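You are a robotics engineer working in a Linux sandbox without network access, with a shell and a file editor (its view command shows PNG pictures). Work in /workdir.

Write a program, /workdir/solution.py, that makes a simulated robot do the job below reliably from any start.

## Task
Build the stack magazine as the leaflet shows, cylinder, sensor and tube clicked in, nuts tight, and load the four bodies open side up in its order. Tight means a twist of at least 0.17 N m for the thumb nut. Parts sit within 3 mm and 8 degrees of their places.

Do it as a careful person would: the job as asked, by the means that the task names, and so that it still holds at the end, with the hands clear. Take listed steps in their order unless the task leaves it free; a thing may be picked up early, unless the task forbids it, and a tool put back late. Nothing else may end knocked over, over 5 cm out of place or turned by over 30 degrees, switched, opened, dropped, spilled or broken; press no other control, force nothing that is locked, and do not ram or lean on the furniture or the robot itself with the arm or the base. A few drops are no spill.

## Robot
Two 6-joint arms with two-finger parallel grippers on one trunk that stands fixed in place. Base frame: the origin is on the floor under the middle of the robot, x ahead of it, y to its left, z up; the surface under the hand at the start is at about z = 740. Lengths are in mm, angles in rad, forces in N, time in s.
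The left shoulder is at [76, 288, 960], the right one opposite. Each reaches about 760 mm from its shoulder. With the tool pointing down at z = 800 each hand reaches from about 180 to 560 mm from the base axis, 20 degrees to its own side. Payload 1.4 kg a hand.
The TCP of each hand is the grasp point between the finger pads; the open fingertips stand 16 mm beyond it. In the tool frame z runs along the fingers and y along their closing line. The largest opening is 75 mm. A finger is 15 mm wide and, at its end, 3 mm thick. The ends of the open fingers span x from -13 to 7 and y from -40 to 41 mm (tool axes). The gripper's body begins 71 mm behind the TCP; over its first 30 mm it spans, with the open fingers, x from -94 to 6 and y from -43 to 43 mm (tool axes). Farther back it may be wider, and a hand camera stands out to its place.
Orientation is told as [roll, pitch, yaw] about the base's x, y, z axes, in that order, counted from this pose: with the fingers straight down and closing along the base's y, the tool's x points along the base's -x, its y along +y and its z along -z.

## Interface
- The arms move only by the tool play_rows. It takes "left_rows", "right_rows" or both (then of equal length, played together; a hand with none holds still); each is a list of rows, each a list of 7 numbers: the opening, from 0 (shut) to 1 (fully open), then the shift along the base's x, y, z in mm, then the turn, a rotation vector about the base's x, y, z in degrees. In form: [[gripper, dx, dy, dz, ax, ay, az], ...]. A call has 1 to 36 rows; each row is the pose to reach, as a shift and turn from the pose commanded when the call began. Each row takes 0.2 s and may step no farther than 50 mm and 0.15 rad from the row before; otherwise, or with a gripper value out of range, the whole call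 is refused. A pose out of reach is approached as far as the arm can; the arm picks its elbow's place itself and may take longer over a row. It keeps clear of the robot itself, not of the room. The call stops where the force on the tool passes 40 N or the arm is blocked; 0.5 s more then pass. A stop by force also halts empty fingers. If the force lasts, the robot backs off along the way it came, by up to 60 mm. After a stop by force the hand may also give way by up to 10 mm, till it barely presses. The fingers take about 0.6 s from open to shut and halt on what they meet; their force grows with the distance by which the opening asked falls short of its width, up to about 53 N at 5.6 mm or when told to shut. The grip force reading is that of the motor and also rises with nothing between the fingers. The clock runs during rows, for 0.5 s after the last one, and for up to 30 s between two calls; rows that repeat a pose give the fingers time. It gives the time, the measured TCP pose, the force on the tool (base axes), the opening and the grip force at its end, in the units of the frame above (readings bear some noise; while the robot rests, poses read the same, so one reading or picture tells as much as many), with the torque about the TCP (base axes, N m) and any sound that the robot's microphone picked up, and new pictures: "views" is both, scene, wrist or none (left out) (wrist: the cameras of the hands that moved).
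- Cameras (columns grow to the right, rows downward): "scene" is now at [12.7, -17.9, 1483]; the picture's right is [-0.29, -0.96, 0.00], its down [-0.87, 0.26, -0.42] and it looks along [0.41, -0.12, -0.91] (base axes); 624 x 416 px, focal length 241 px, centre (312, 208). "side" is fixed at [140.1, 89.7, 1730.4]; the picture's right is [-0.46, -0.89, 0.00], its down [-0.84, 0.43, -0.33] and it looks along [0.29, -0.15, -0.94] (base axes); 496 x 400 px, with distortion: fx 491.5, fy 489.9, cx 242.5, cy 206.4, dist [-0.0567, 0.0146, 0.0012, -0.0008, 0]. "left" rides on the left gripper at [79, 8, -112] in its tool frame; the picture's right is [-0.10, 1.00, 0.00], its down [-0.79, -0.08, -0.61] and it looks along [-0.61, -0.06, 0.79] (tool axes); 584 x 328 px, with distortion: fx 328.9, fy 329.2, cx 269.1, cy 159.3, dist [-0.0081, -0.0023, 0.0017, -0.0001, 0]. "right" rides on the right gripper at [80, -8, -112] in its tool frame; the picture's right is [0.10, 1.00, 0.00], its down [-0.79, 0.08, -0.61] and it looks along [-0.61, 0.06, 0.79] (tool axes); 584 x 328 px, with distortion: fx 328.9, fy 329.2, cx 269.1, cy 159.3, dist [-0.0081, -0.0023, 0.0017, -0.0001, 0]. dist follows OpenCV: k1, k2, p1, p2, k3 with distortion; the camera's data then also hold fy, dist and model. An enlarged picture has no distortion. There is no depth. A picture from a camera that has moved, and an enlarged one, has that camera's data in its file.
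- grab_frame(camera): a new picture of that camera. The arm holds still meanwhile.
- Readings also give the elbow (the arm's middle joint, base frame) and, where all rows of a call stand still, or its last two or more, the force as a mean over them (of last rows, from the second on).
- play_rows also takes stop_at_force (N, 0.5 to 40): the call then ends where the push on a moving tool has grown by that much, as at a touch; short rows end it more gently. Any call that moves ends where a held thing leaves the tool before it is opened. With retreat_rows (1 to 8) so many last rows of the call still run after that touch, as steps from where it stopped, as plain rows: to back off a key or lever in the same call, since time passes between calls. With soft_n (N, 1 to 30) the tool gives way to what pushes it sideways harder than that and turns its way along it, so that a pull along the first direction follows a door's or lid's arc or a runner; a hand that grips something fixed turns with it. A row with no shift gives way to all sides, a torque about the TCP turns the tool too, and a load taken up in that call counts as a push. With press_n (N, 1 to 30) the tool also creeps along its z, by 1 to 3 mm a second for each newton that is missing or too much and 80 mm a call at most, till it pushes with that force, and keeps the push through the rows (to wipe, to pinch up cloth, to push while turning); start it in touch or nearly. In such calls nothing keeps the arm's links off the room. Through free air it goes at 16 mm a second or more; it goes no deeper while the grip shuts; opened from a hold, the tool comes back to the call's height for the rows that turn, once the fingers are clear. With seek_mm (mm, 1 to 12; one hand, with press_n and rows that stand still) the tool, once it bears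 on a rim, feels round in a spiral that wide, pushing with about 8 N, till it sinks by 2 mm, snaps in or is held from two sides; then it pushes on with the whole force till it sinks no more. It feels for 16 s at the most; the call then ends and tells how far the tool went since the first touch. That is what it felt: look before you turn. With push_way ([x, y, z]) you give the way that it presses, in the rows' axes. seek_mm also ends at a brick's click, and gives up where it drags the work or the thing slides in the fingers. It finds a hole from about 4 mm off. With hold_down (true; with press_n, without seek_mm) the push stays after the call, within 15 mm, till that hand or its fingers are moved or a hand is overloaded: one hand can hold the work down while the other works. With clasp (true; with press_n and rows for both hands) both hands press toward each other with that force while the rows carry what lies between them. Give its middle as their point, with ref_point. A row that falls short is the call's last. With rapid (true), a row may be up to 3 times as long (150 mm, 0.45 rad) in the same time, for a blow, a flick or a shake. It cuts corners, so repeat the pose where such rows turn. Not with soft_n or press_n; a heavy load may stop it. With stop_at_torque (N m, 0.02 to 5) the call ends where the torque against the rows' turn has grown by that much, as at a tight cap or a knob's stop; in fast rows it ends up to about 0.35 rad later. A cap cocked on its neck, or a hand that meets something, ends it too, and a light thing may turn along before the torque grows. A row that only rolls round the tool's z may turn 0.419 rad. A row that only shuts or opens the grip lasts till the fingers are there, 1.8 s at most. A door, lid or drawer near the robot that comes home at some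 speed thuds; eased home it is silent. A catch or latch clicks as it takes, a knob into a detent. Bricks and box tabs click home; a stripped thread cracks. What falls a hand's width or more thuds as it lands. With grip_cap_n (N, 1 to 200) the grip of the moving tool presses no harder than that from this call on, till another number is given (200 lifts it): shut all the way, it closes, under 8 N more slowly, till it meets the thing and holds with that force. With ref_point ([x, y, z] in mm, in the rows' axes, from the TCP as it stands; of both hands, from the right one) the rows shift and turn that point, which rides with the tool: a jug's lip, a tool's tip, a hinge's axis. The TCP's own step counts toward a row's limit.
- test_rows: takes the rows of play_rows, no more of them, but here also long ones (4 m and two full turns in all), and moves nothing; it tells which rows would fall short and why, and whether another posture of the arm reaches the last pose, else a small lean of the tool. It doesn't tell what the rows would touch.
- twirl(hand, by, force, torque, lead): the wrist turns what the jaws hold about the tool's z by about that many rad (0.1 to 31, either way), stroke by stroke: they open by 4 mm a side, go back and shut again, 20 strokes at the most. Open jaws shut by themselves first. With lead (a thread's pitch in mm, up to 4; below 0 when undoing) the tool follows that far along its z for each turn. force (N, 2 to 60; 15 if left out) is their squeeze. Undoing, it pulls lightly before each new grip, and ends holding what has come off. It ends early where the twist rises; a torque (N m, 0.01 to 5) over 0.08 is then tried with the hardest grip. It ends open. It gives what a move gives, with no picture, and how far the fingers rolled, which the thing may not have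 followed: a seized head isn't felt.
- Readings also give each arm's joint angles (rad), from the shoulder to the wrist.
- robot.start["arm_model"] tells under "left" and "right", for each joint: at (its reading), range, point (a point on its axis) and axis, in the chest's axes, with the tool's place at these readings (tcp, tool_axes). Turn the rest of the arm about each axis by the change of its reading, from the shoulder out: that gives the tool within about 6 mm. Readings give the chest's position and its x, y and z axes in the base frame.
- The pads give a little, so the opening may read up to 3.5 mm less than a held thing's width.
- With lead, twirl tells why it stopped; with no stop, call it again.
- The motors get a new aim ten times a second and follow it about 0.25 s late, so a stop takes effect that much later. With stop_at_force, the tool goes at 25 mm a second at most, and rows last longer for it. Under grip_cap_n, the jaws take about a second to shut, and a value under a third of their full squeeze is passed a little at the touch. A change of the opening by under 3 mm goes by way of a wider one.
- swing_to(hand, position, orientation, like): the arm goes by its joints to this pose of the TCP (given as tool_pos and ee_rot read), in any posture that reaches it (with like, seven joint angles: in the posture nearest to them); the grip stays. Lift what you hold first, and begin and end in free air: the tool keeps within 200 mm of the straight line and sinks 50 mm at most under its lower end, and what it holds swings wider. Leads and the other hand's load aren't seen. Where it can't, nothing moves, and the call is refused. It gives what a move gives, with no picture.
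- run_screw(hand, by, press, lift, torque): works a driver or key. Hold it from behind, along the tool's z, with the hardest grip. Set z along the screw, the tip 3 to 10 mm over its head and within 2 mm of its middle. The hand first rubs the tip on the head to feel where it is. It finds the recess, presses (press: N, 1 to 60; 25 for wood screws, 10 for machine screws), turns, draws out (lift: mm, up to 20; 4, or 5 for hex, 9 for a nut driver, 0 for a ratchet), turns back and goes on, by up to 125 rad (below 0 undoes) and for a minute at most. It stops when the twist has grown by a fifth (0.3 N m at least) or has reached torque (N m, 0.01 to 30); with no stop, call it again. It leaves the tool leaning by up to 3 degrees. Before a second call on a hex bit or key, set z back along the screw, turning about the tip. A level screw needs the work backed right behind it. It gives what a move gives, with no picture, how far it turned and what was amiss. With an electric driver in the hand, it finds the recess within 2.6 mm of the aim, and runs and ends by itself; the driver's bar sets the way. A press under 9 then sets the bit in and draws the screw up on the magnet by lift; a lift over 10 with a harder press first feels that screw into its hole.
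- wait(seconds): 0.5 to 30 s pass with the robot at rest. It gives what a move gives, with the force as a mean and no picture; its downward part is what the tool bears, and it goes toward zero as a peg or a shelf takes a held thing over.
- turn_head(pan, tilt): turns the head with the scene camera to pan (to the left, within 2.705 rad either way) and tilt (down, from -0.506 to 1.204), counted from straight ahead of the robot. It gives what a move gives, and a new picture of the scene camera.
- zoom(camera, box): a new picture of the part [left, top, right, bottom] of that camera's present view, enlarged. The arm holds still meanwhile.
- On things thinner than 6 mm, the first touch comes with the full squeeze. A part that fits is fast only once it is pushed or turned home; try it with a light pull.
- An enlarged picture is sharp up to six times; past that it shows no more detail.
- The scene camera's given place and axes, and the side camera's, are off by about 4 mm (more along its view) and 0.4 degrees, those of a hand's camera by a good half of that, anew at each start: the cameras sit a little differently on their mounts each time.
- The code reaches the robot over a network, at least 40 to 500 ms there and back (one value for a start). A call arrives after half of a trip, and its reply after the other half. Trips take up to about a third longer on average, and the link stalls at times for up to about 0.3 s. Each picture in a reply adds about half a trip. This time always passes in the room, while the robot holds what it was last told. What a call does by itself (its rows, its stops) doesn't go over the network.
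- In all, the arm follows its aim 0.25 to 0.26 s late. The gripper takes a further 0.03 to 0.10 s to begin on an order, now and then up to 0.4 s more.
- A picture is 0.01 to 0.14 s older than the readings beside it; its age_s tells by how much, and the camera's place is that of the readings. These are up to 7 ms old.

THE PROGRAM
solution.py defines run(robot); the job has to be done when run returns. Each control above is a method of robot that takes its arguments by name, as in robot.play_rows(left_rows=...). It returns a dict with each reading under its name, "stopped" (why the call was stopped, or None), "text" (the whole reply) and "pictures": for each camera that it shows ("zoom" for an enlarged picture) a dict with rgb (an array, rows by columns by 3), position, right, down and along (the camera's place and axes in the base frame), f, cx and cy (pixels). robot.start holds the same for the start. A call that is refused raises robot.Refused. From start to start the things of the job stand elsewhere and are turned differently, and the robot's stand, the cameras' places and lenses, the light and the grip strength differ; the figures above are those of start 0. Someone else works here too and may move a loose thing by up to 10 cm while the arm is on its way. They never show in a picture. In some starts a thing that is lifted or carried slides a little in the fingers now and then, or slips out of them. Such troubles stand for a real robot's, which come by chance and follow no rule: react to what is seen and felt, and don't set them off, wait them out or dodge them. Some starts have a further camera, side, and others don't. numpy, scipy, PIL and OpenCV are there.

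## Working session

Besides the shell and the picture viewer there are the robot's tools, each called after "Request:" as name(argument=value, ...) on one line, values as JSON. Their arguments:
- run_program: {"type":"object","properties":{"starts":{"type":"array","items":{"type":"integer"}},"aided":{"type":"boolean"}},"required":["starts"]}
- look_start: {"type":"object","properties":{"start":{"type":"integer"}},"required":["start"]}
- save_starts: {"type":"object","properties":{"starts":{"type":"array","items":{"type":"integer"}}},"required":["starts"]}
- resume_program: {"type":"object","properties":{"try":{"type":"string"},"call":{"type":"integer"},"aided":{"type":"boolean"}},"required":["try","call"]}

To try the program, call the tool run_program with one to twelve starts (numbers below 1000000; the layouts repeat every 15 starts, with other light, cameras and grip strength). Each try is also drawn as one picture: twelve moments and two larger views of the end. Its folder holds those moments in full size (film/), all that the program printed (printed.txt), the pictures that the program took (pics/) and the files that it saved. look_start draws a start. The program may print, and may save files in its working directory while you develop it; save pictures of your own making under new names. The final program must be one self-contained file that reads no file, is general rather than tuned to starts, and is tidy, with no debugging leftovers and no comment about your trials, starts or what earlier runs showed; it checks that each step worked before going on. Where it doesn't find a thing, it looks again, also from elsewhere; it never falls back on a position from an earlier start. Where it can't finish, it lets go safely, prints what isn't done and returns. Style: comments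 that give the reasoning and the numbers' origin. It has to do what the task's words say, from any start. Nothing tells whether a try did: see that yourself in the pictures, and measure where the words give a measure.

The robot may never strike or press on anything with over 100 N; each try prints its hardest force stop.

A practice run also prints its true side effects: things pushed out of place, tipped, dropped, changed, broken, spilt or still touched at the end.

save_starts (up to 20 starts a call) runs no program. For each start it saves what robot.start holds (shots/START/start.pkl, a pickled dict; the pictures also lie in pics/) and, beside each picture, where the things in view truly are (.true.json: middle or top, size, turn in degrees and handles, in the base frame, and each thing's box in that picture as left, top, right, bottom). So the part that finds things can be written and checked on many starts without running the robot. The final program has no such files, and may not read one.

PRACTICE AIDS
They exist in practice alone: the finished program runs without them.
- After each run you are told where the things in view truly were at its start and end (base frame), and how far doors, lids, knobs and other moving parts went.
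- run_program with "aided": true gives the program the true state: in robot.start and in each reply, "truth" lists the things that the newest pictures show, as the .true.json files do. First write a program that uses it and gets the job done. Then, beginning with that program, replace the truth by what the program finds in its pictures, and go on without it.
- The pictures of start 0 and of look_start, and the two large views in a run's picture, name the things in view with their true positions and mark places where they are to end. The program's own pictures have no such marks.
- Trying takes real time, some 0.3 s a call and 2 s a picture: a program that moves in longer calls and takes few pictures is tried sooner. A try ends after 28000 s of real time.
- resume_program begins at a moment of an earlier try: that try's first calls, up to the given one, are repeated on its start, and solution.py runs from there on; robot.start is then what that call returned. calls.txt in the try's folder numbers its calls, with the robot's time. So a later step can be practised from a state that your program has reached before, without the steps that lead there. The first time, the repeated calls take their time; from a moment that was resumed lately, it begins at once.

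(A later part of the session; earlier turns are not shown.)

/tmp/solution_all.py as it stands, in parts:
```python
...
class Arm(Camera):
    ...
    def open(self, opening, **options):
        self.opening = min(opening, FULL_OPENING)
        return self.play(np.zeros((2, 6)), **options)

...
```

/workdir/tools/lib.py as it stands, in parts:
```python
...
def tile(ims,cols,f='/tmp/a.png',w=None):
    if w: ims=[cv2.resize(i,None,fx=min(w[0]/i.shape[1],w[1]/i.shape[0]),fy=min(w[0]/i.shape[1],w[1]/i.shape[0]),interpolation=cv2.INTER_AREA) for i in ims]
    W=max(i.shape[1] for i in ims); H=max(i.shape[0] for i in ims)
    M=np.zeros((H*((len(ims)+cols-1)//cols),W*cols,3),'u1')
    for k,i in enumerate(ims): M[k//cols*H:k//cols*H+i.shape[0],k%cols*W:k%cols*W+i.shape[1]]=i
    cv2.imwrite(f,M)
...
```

Request:
run_program(starts=[15,16,17,18,19,20,21,22], aided=true)

```text
start 15: the program ran to its end; ended at 7 s after 11 calls; force stops 0; side effects: none; picture: runs/015_start15/film.png
truly, at the start (base frame, mm): magazine base middle [515.0, 23.0, 771.0], turned -102.0 degrees; pusher block middle [536.0, 229.0, 751.0], turned -124.0 degrees; tube bridge middle [356.0, 146.0, 747.0], turned 164.0 degrees; wide-bore cylinder body middle [357.0, -107.0, 752.0], turned -95.0 degrees; wide-bore cylinder body middle [270.0, -98.0, 752.0], turned 69.0 degrees; wide-bore cylinder body middle [352.0, -302.0, 752.0], turned -130.0 degrees; wide-bore cylinder body middle [330.0, -193.0, 752.0], turned 10.0 degrees; feed cylinder middle [336.0, 17.0, 756.0], turned 29.0 degrees; light sensor middle [256.0, 142.0, 761.0], turned -49.0 degrees; thumb nut middle [527.0, -346.0, 746.0], turned -159.0 degrees; thumb nut middle [491.0, -295.0, 746.0], turned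 17.0 degrees; stack tube middle [521.0, -224.0, 782.0], turned 147.0 degrees
truly, at the end (base frame, mm): magazine base middle [515.0, 23.0, 771.0], turned -102.0 degrees; pusher block middle [536.0, 229.0, 751.0], turned -124.0 degrees; tube bridge middle [356.0, 146.0, 747.0], turned 164.0 degrees; wide-bore cylinder body middle [357.0, -107.0, 752.0], turned -95.0 degrees; wide-bore cylinder body middle [270.0, -98.0, 752.0], turned 69.0 degrees; wide-bore cylinder body middle [352.0, -302.0, 752.0], turned -130.0 degrees; wide-bore cylinder body middle [330.0, -193.0, 752.0], turned 10.0 degrees; feed cylinder middle [336.0, 17.0, 756.0], turned 29.0 degrees; light sensor middle [256.0, 142.0, 761.0], turned -49.0 degrees; thumb nut middle [527.0, -346.0, 746.0], turned -159.0 degrees; thumb nut middle [491.0, -295.0, 746.0], turned 17.0 degrees; stack tube middle [521.0, -224.0, 782.0], turned 147.0 degrees

start 16: the program ran to its end; ended at 12 s after 11 calls; force stops 0; side effects: none; picture: runs/015_start16/film.png
truly, at the start (base frame, mm): magazine base middle [501.0, 109.0, 771.0], turned 85.0 degrees; pusher block middle [329.0, 312.0, 751.0], turned 146.0 degrees; tube bridge middle [305.0, 72.0, 747.0], turned -5.0 degrees; wide-bore cylinder body middle [498.0, -380.0, 752.0], turned -73.0 degrees; wide-bore cylinder body middle [323.0, -239.0, 752.0], turned 119.0 degrees; wide-bore cylinder body middle [390.0, -364.0, 752.0], turned -37.0 degrees; wide-bore cylinder body middle [367.0, -158.0, 752.0], turned -22.0 degrees; feed cylinder middle [464.0, 302.0, 756.0], turned -22.0 degrees; light sensor middle [381.0, 206.0, 761.0], turned 57.0 degrees; thumb nut middle [315.0, 228.0, 746.0], turned -33.0 degrees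; thumb nut middle [315.0, -47.0, 746.0], turned 121.0 degrees; stack tube middle [449.0, -138.0, 782.0], turned 127.0 degrees
truly, at the end (base frame, mm): magazine base middle [501.0, 109.0, 771.0], turned 85.0 degrees; pusher block middle [329.0, 312.0, 751.0], turned 146.0 degrees; tube bridge middle [305.0, 72.0, 747.0], turned -5.0 degrees; wide-bore cylinder body middle [498.0, -380.0, 752.0], turned -73.0 degrees; wide-bore cylinder body middle [323.0, -239.0, 752.0], turned 119.0 degrees; wide-bore cylinder body middle [390.0, -364.0, 752.0], turned -37.0 degrees; wide-bore cylinder body middle [367.0, -158.0, 752.0], turned -22.0 degrees; feed cylinder middle [464.0, 302.0, 756.0], turned -22.0 degrees; light sensor middle [381.0, 206.0, 761.0], turned 57.0 degrees; thumb nut middle [315.0, 228.0, 746.0], turned -33.0 degrees; thumb nut middle [315.0, -47.0, 746.0], turned 121.0 degrees; stack tube middle [449.0, -138.0, 782.0], turned 127.0 degrees

start 17: the program ran to its end; ended at 8 s after 11 calls; force stops 0; side effects: none; picture: runs/015_start17/film.png
truly, at the start (base frame, mm): magazine base middle [476.0, -64.0, 771.0], turned 94.0 degrees; pusher block middle [301.0, 61.0, 751.0], turned 3.0 degrees; tube bridge middle [448.0, 173.0, 747.0], turned 168.0 degrees; wide-bore cylinder body middle [451.0, -367.0, 752.0], turned -108.0 degrees; wide-bore cylinder body middle [377.0, -374.0, 752.0], turned -164.0 degrees; wide-bore cylinder body middle [305.0, -147.0, 752.0], turned 4.0 degrees; wide-bore cylinder body middle [344.0, -60.0, 752.0], turned 126.0 degrees; feed cylinder middle [405.0, 299.0, 756.0], turned 6.0 degrees; light sensor middle [535.0, 162.0, 761.0], turned 40.0 degrees; thumb nut middle [347.0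, 121.0, 746.0], turned 13.0 degrees; thumb nut middle [472.0, -308.0, 746.0], turned -86.0 degrees; stack tube middle [540.0, -262.0, 782.0], turned 141.0 degrees
truly, at the end (base frame, mm): magazine base middle [476.0, -64.0, 771.0], turned 94.0 degrees; pusher block middle [301.0, 61.0, 751.0], turned 3.0 degrees; tube bridge middle [448.0, 173.0, 747.0], turned 168.0 degrees; wide-bore cylinder body middle [451.0, -367.0, 752.0], turned -108.0 degrees; wide-bore cylinder body middle [377.0, -374.0, 752.0], turned -164.0 degrees; wide-bore cylinder body middle [305.0, -147.0, 752.0], turned 4.0 degrees; wide-bore cylinder body middle [344.0, -60.0, 752.0], turned 126.0 degrees; feed cylinder middle [405.0, 299.0, 756.0], turned 6.0 degrees; light sensor middle [535.0, 162.0, 761.0], turned 40.0 degrees; thumb nut middle [347.0, 121.0, 746.0], turned 13.0 degrees; thumb nut middle [472.0, -308.0, 746.0], turned -86.0 degrees; stack tube middle [540.0, -262.0, 782.0], turned 141.0 degrees

start 18: the program ran to its end; ended at 8 s after 11 calls; force stops 0; side effects: none; picture: runs/015_start18/film.png
truly, at the start (base frame, mm): magazine base middle [558.0, 58.0, 771.0], turned -73.0 degrees; pusher block middle [428.0, 302.0, 751.0], turned 119.0 degrees; tube bridge middle [362.0, 70.0, 747.0], turned -2.0 degrees; wide-bore cylinder body middle [335.0, -218.0, 752.0], turned 103.0 degrees; wide-bore cylinder body middle [494.0, -128.0, 752.0], turned 21.0 degrees; wide-bore cylinder body middle [456.0, -201.0, 752.0], turned 65.0 degrees; wide-bore cylinder body middle [430.0, -127.0, 752.0], turned -84.0 degrees; feed cylinder middle [653.0, 314.0, 756.0], turned -4.0 degrees; light sensor middle [570.0, 231.0, 761.0], turned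 19.0 degrees; thumb nut middle [410.0, 223.0, 746.0], turned 154.0 degrees; thumb nut middle [310.0, 191.0, 746.0], turned 10.0 degrees; stack tube middle [571.0, -147.0, 782.0], turned 3.0 degrees
truly, at the end (base frame, mm): magazine base middle [558.0, 58.0, 771.0], turned -73.0 degrees; pusher block middle [428.0, 302.0, 751.0], turned 119.0 degrees; tube bridge middle [362.0, 70.0, 747.0], turned -2.0 degrees; wide-bore cylinder body middle [335.0, -218.0, 752.0], turned 103.0 degrees; wide-bore cylinder body middle [494.0, -128.0, 752.0], turned 21.0 degrees; wide-bore cylinder body middle [456.0, -201.0, 752.0], turned 65.0 degrees; wide-bore cylinder body middle [430.0, -127.0, 752.0], turned -84.0 degrees; feed cylinder middle [653.0, 314.0, 756.0], turned -4.0 degrees; light sensor middle [570.0, 231.0, 761.0], turned 19.0 degrees; thumb nut middle [410.0, 223.0, 746.0], turned 154.0 degrees; thumb nut middle [310.0, 191.0, 746.0], turned 10.0 degrees; stack tube middle [571.0, -147.0, 782.0], turned 3.0 degrees

start 19: the program ran to its end; ended at 13 s after 11 calls; force stops 0; side effects: none; picture: runs/015_start19/film.png
truly, at the start (base frame, mm): magazine base middle [571.0, -11.0, 771.0], turned -99.0 degrees; pusher block middle [719.0, 284.0, 751.0], turned -75.0 degrees; tube bridge middle [427.0, 42.0, 747.0], turned 10.0 degrees; wide-bore cylinder body middle [426.0, -154.0, 752.0], turned 1.0 degrees; wide-bore cylinder body middle [369.0, -83.0, 752.0], turned 146.0 degrees; wide-bore cylinder body middle [667.0, -191.0, 752.0], turned 147.0 degrees; wide-bore cylinder body middle [423.0, -225.0, 752.0], turned 133.0 degrees; feed cylinder middle [494.0, 232.0, 756.0], turned 174.0 degrees; light sensor middle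 [681.0, 152.0, 761.0], turned 77.0 degrees; thumb nut middle [430.0, -101.0, 746.0], turned 86.0 degrees; thumb nut middle [449.0, 308.0, 746.0], turned 156.0 degrees; stack tube middle [534.0, -330.0, 782.0], turned 79.0 degrees
truly, at the end (base frame, mm): magazine base middle [571.0, -11.0, 771.0], turned -99.0 degrees; pusher block middle [719.0, 284.0, 751.0], turned -75.0 degrees; tube bridge middle [427.0, 42.0, 747.0], turned 10.0 degrees; wide-bore cylinder body middle [426.0, -154.0, 752.0], turned 1.0 degrees; wide-bore cylinder body middle [369.0, -83.0, 752.0], turned 146.0 degrees; wide-bore cylinder body middle [667.0, -191.0, 752.0], turned 147.0 degrees; wide-bore cylinder body middle [423.0, -225.0, 752.0], turned 133.0 degrees; feed cylinder middle [494.0, 232.0, 756.0], turned 174.0 degrees; light sensor middle [681.0, 152.0, 761.0], turned 77.0 degrees; thumb nut middle [430.0, -101.0, 746.0], turned 86.0 degrees; thumb nut middle [449.0, 308.0, 746.0], turned 156.0 degrees; stack tube middle [534.0, -330.0, 782.0], turned 79.0 degrees

start 20: the program ran to its end; ended at 6 s after 11 calls; force stops 0; side effects: none; picture: runs/015_start20/film.png
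truly, at the start (base frame, mm): magazine base middle [515.0, 18.0, 771.0], turned -88.0 degrees; pusher block middle [347.0, 268.0, 751.0], turned 59.0 degrees; tube bridge middle [309.0, 27.0, 747.0], turned -11.0 degrees; wide-bore cylinder body middle [505.0, -369.0, 752.0], turned 139.0 degrees; wide-bore cylinder body middle [329.0, -386.0, 752.0], turned 41.0 degrees; wide-bore cylinder body middle [424.0, -153.0, 752.0], turned -69.0 degrees; wide-bore cylinder body middle [505.0, -266.0, 752.0], turned 11.0 degrees; feed cylinder middle [603.0, 260.0, 756.0], turned 95.0 degrees; light sensor middle [288.0, 151.0, 761.0], turned -16.0 degrees; thumb nut middle [381.0, -265.0, 746.0], turned 63.0 degrees; thumb nut middle [395.0, 64.0, 746.0], turned -142.0 degrees; stack tube middle [322.0, -105.0, 782.0], turned -15.0 degrees
truly, at the end (base frame, mm): magazine base middle [515.0, 18.0, 771.0], turned -88.0 degrees; pusher block middle [347.0, 268.0, 751.0], turned 59.0 degrees; tube bridge middle [309.0, 27.0, 747.0], turned -11.0 degrees; wide-bore cylinder body middle [505.0, -369.0, 752.0], turned 139.0 degrees; wide-bore cylinder body middle [329.0, -386.0, 752.0], turned 41.0 degrees; wide-bore cylinder body middle [424.0, -153.0, 752.0], turned -69.0 degrees; wide-bore cylinder body middle [505.0, -266.0, 752.0], turned 11.0 degrees; feed cylinder middle [603.0, 260.0, 756.0], turned 95.0 degrees; light sensor middle [288.0, 151.0, 761.0], turned -16.0 degrees; thumb nut middle [381.0, -265.0, 746.0], turned 63.0 degrees; thumb nut middle [395.0, 64.0, 746.0], turned -142.0 degrees; stack tube middle [322.0, -105.0, 782.0], turned -15.0 degrees

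start 21: the program ran to its end; ended at 9 s after 11 calls; force stops 0; side effects: none; picture: runs/015_start21/film.png
truly, at the start (base frame, mm): magazine base middle [608.0, -7.0, 771.0], turned -89.0 degrees; pusher block middle [503.0, 174.0, 751.0], turned 61.0 degrees; tube bridge middle [412.0, 28.0, 747.0], turned -46.0 degrees; wide-bore cylinder body middle [464.0, -165.0, 752.0], turned -47.0 degrees; wide-bore cylinder body middle [486.0, -371.0, 752.0], turned -115.0 degrees; wide-bore cylinder body middle [508.0, -291.0, 752.0], turned 143.0 degrees; wide-bore cylinder body middle [545.0, -210.0, 752.0], turned -161.0 degrees; feed cylinder middle [527.0, 351.0, 756.0], turned -8.0 degrees; light sensor middle [621.0, 155.0, 761.0], turned -16.0 degrees; thumb nut middle [396.0, -246.0, 746.0], turned -49.0 degrees; thumb nut middle [577.0, -295.0, 746.0], turned -159.0 degrees; stack tube middle [672.0, -229.0, 782.0], turned 50.0 degrees
truly, at the end (base frame, mm): magazine base middle [608.0, -7.0, 771.0], turned -89.0 degrees; pusher block middle [503.0, 174.0, 751.0], turned 61.0 degrees; tube bridge middle [412.0, 28.0, 747.0], turned -46.0 degrees; wide-bore cylinder body middle [464.0, -165.0, 752.0], turned -47.0 degrees; wide-bore cylinder body middle [486.0, -371.0, 752.0], turned -115.0 degrees; wide-bore cylinder body middle [508.0, -291.0, 752.0], turned 143.0 degrees; wide-bore cylinder body middle [545.0, -210.0, 752.0], turned -161.0 degrees; feed cylinder middle [527.0, 351.0, 756.0], turned -8.0 degrees; light sensor middle [621.0, 155.0, 761.0], turned -16.0 degrees; thumb nut middle [396.0, -246.0, 746.0], turned -49.0 degrees; thumb nut middle [577.0, -295.0, 746.0], turned -159.0 degrees; stack tube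 middle [672.0, -229.0, 782.0], turned 50.0 degrees

start 22: the program ran to its end; ended at 7 s after 11 calls; force stops 0; side effects: none; picture: runs/015_start22/film.png
truly, at the start (base frame, mm): magazine base middle [472.0, -5.0, 771.0], turned -84.0 degrees; pusher block middle [337.0, 282.0, 751.0], turned 82.0 degrees; tube bridge middle [281.0, 45.0, 747.0], turned -49.0 degrees; wide-bore cylinder body middle [422.0, -245.0, 752.0], turned 74.0 degrees; wide-bore cylinder body middle [532.0, -193.0, 752.0], turned 179.0 degrees; wide-bore cylinder body middle [447.0, -178.0, 752.0], turned -72.0 degrees; wide-bore cylinder body middle [650.0, -271.0, 752.0], turned -1.0 degrees; feed cylinder middle [401.0, 197.0, 756.0], turned 84.0 degrees; light sensor middle [313.0, 196.0, 761.0], turned -105.0 degrees; thumb nut middle [566.0, -360.0, 746.0], turned 115.0 degrees; thumb nut middle [347.0, -146.0, 746.0], turned -7.0 degrees; stack tube middle [270.0, -157.0, 782.0], turned 9.0 degrees; magazine leaflet middle [709.0, 17.0, 873.0], turned -92.0 degrees
truly, at the end (base frame, mm): magazine base middle [472.0, -5.0, 771.0], turned -84.0 degrees; pusher block middle [337.0, 282.0, 751.0], turned 82.0 degrees; tube bridge middle [281.0, 45.0, 747.0], turned -49.0 degrees; wide-bore cylinder body middle [422.0, -245.0, 752.0], turned 74.0 degrees; wide-bore cylinder body middle [532.0, -193.0, 752.0], turned 179.0 degrees; wide-bore cylinder body middle [447.0, -178.0, 752.0], turned -72.0 degrees; wide-bore cylinder body middle [650.0, -271.0, 752.0], turned -1.0 degrees; feed cylinder middle [401.0, 197.0, 756.0], turned 84.0 degrees; light sensor middle [313.0, 196.0, 761.0], turned -105.0 degrees; thumb nut middle [566.0,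 -360.0, 746.0], turned 115.0 degrees; thumb nut middle [347.0, -146.0, 746.0], turned -7.0 degrees; stack tube middle [270.0, -157.0, 782.0], turned 9.0 degrees
```

```bash
cd /workdir && export OMP_NUM_THREADS=1 && python3 - <<'E'
exec(open('tools/lib.py').read())
ims=[]
for d in sorted(glob.glob('runs/015_*'))[:4]:
    st,log,m=pickle.load(open(d+'/log.pkl','rb'))
    z=[r['pictures']['zoom'] for n,k,r in log if n=='zoom']
    print([(p['rgb'].shape,round(p['f'],1),round(p['cx'],1),round(p['cy'],1)) for p in z][:6], z[0]['position'], z[0]['along'])
    M=np.vstack([np.hstack([p['rgb'] for p in z[:3]]),np.hstack([p['rgb'] for p in z[3:]])])
    ims.append(M[:,200:1700,::-1])
tile(ims,2,w=(1000,600))
E
```

```text
[((416, 624, 3), 1170.9, 936.0, 416.0), ((416, 624, 3), 1170.9, 312.0, 416.0), ((416, 624, 3), 1170.9, -312.0, 416.0), ((416, 624, 3), 1170.9, 936.0, 0.0), ((416, 624, 3), 1170.9, 312.0, 0.0), ((416, 624, 3), 1170.9, -312.0, 0.0)] [  30.2    0.1 1498.9] [ 0.62  0.   -0.78]
[((416, 624, 3), 1116.4, 936.0, 416.0), ((416, 624, 3), 1116.4, 312.0, 416.0), ((416, 624, 3), 1116.4, -312.0, 416.0), ((416, 624, 3), 1116.4, 936.0, 0.0), ((416, 624, 3), 1116.4, 312.0, 0.0), ((416, 624, 3), 1116.4, -312.0, 0.0)] [  30.4   -0.  1499.1] [ 0.62 -0.   -0.78]
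[((416, 624, 3), 996.4, 936.0, 416.0), ((416, 624, 3), 996.4, 312.0, 416.0), ((416, 624, 3), 996.4, -312.0, 416.0), ((416, 624, 3), 996.4, 936.0, 0.0), ((416, 624, 3), 996.4, 312.0, 0.0), ((416, 624, 3), 996.4, -312.0, 0.0)] [  30.2    0.1 1498.9] [ 0.62  0.   -0.78]
[((416, 624, 3), 1185.0, 936.0, 416.0), ((416, 624, 3), 1185.0, 312.0, 416.0), ((416, 624, 3), 1185.0, -312.0, 416.0), ((416, 624, 3), 1185.0, 936.0, 0.0), ((416, 624, 3), 1185.0, 312.0, 0.0), ((416, 624, 3), 1185.0, -312.0, 0.0)] [  30.3   -0.1 1499. ] [ 0.62 -0.   -0.78]
```

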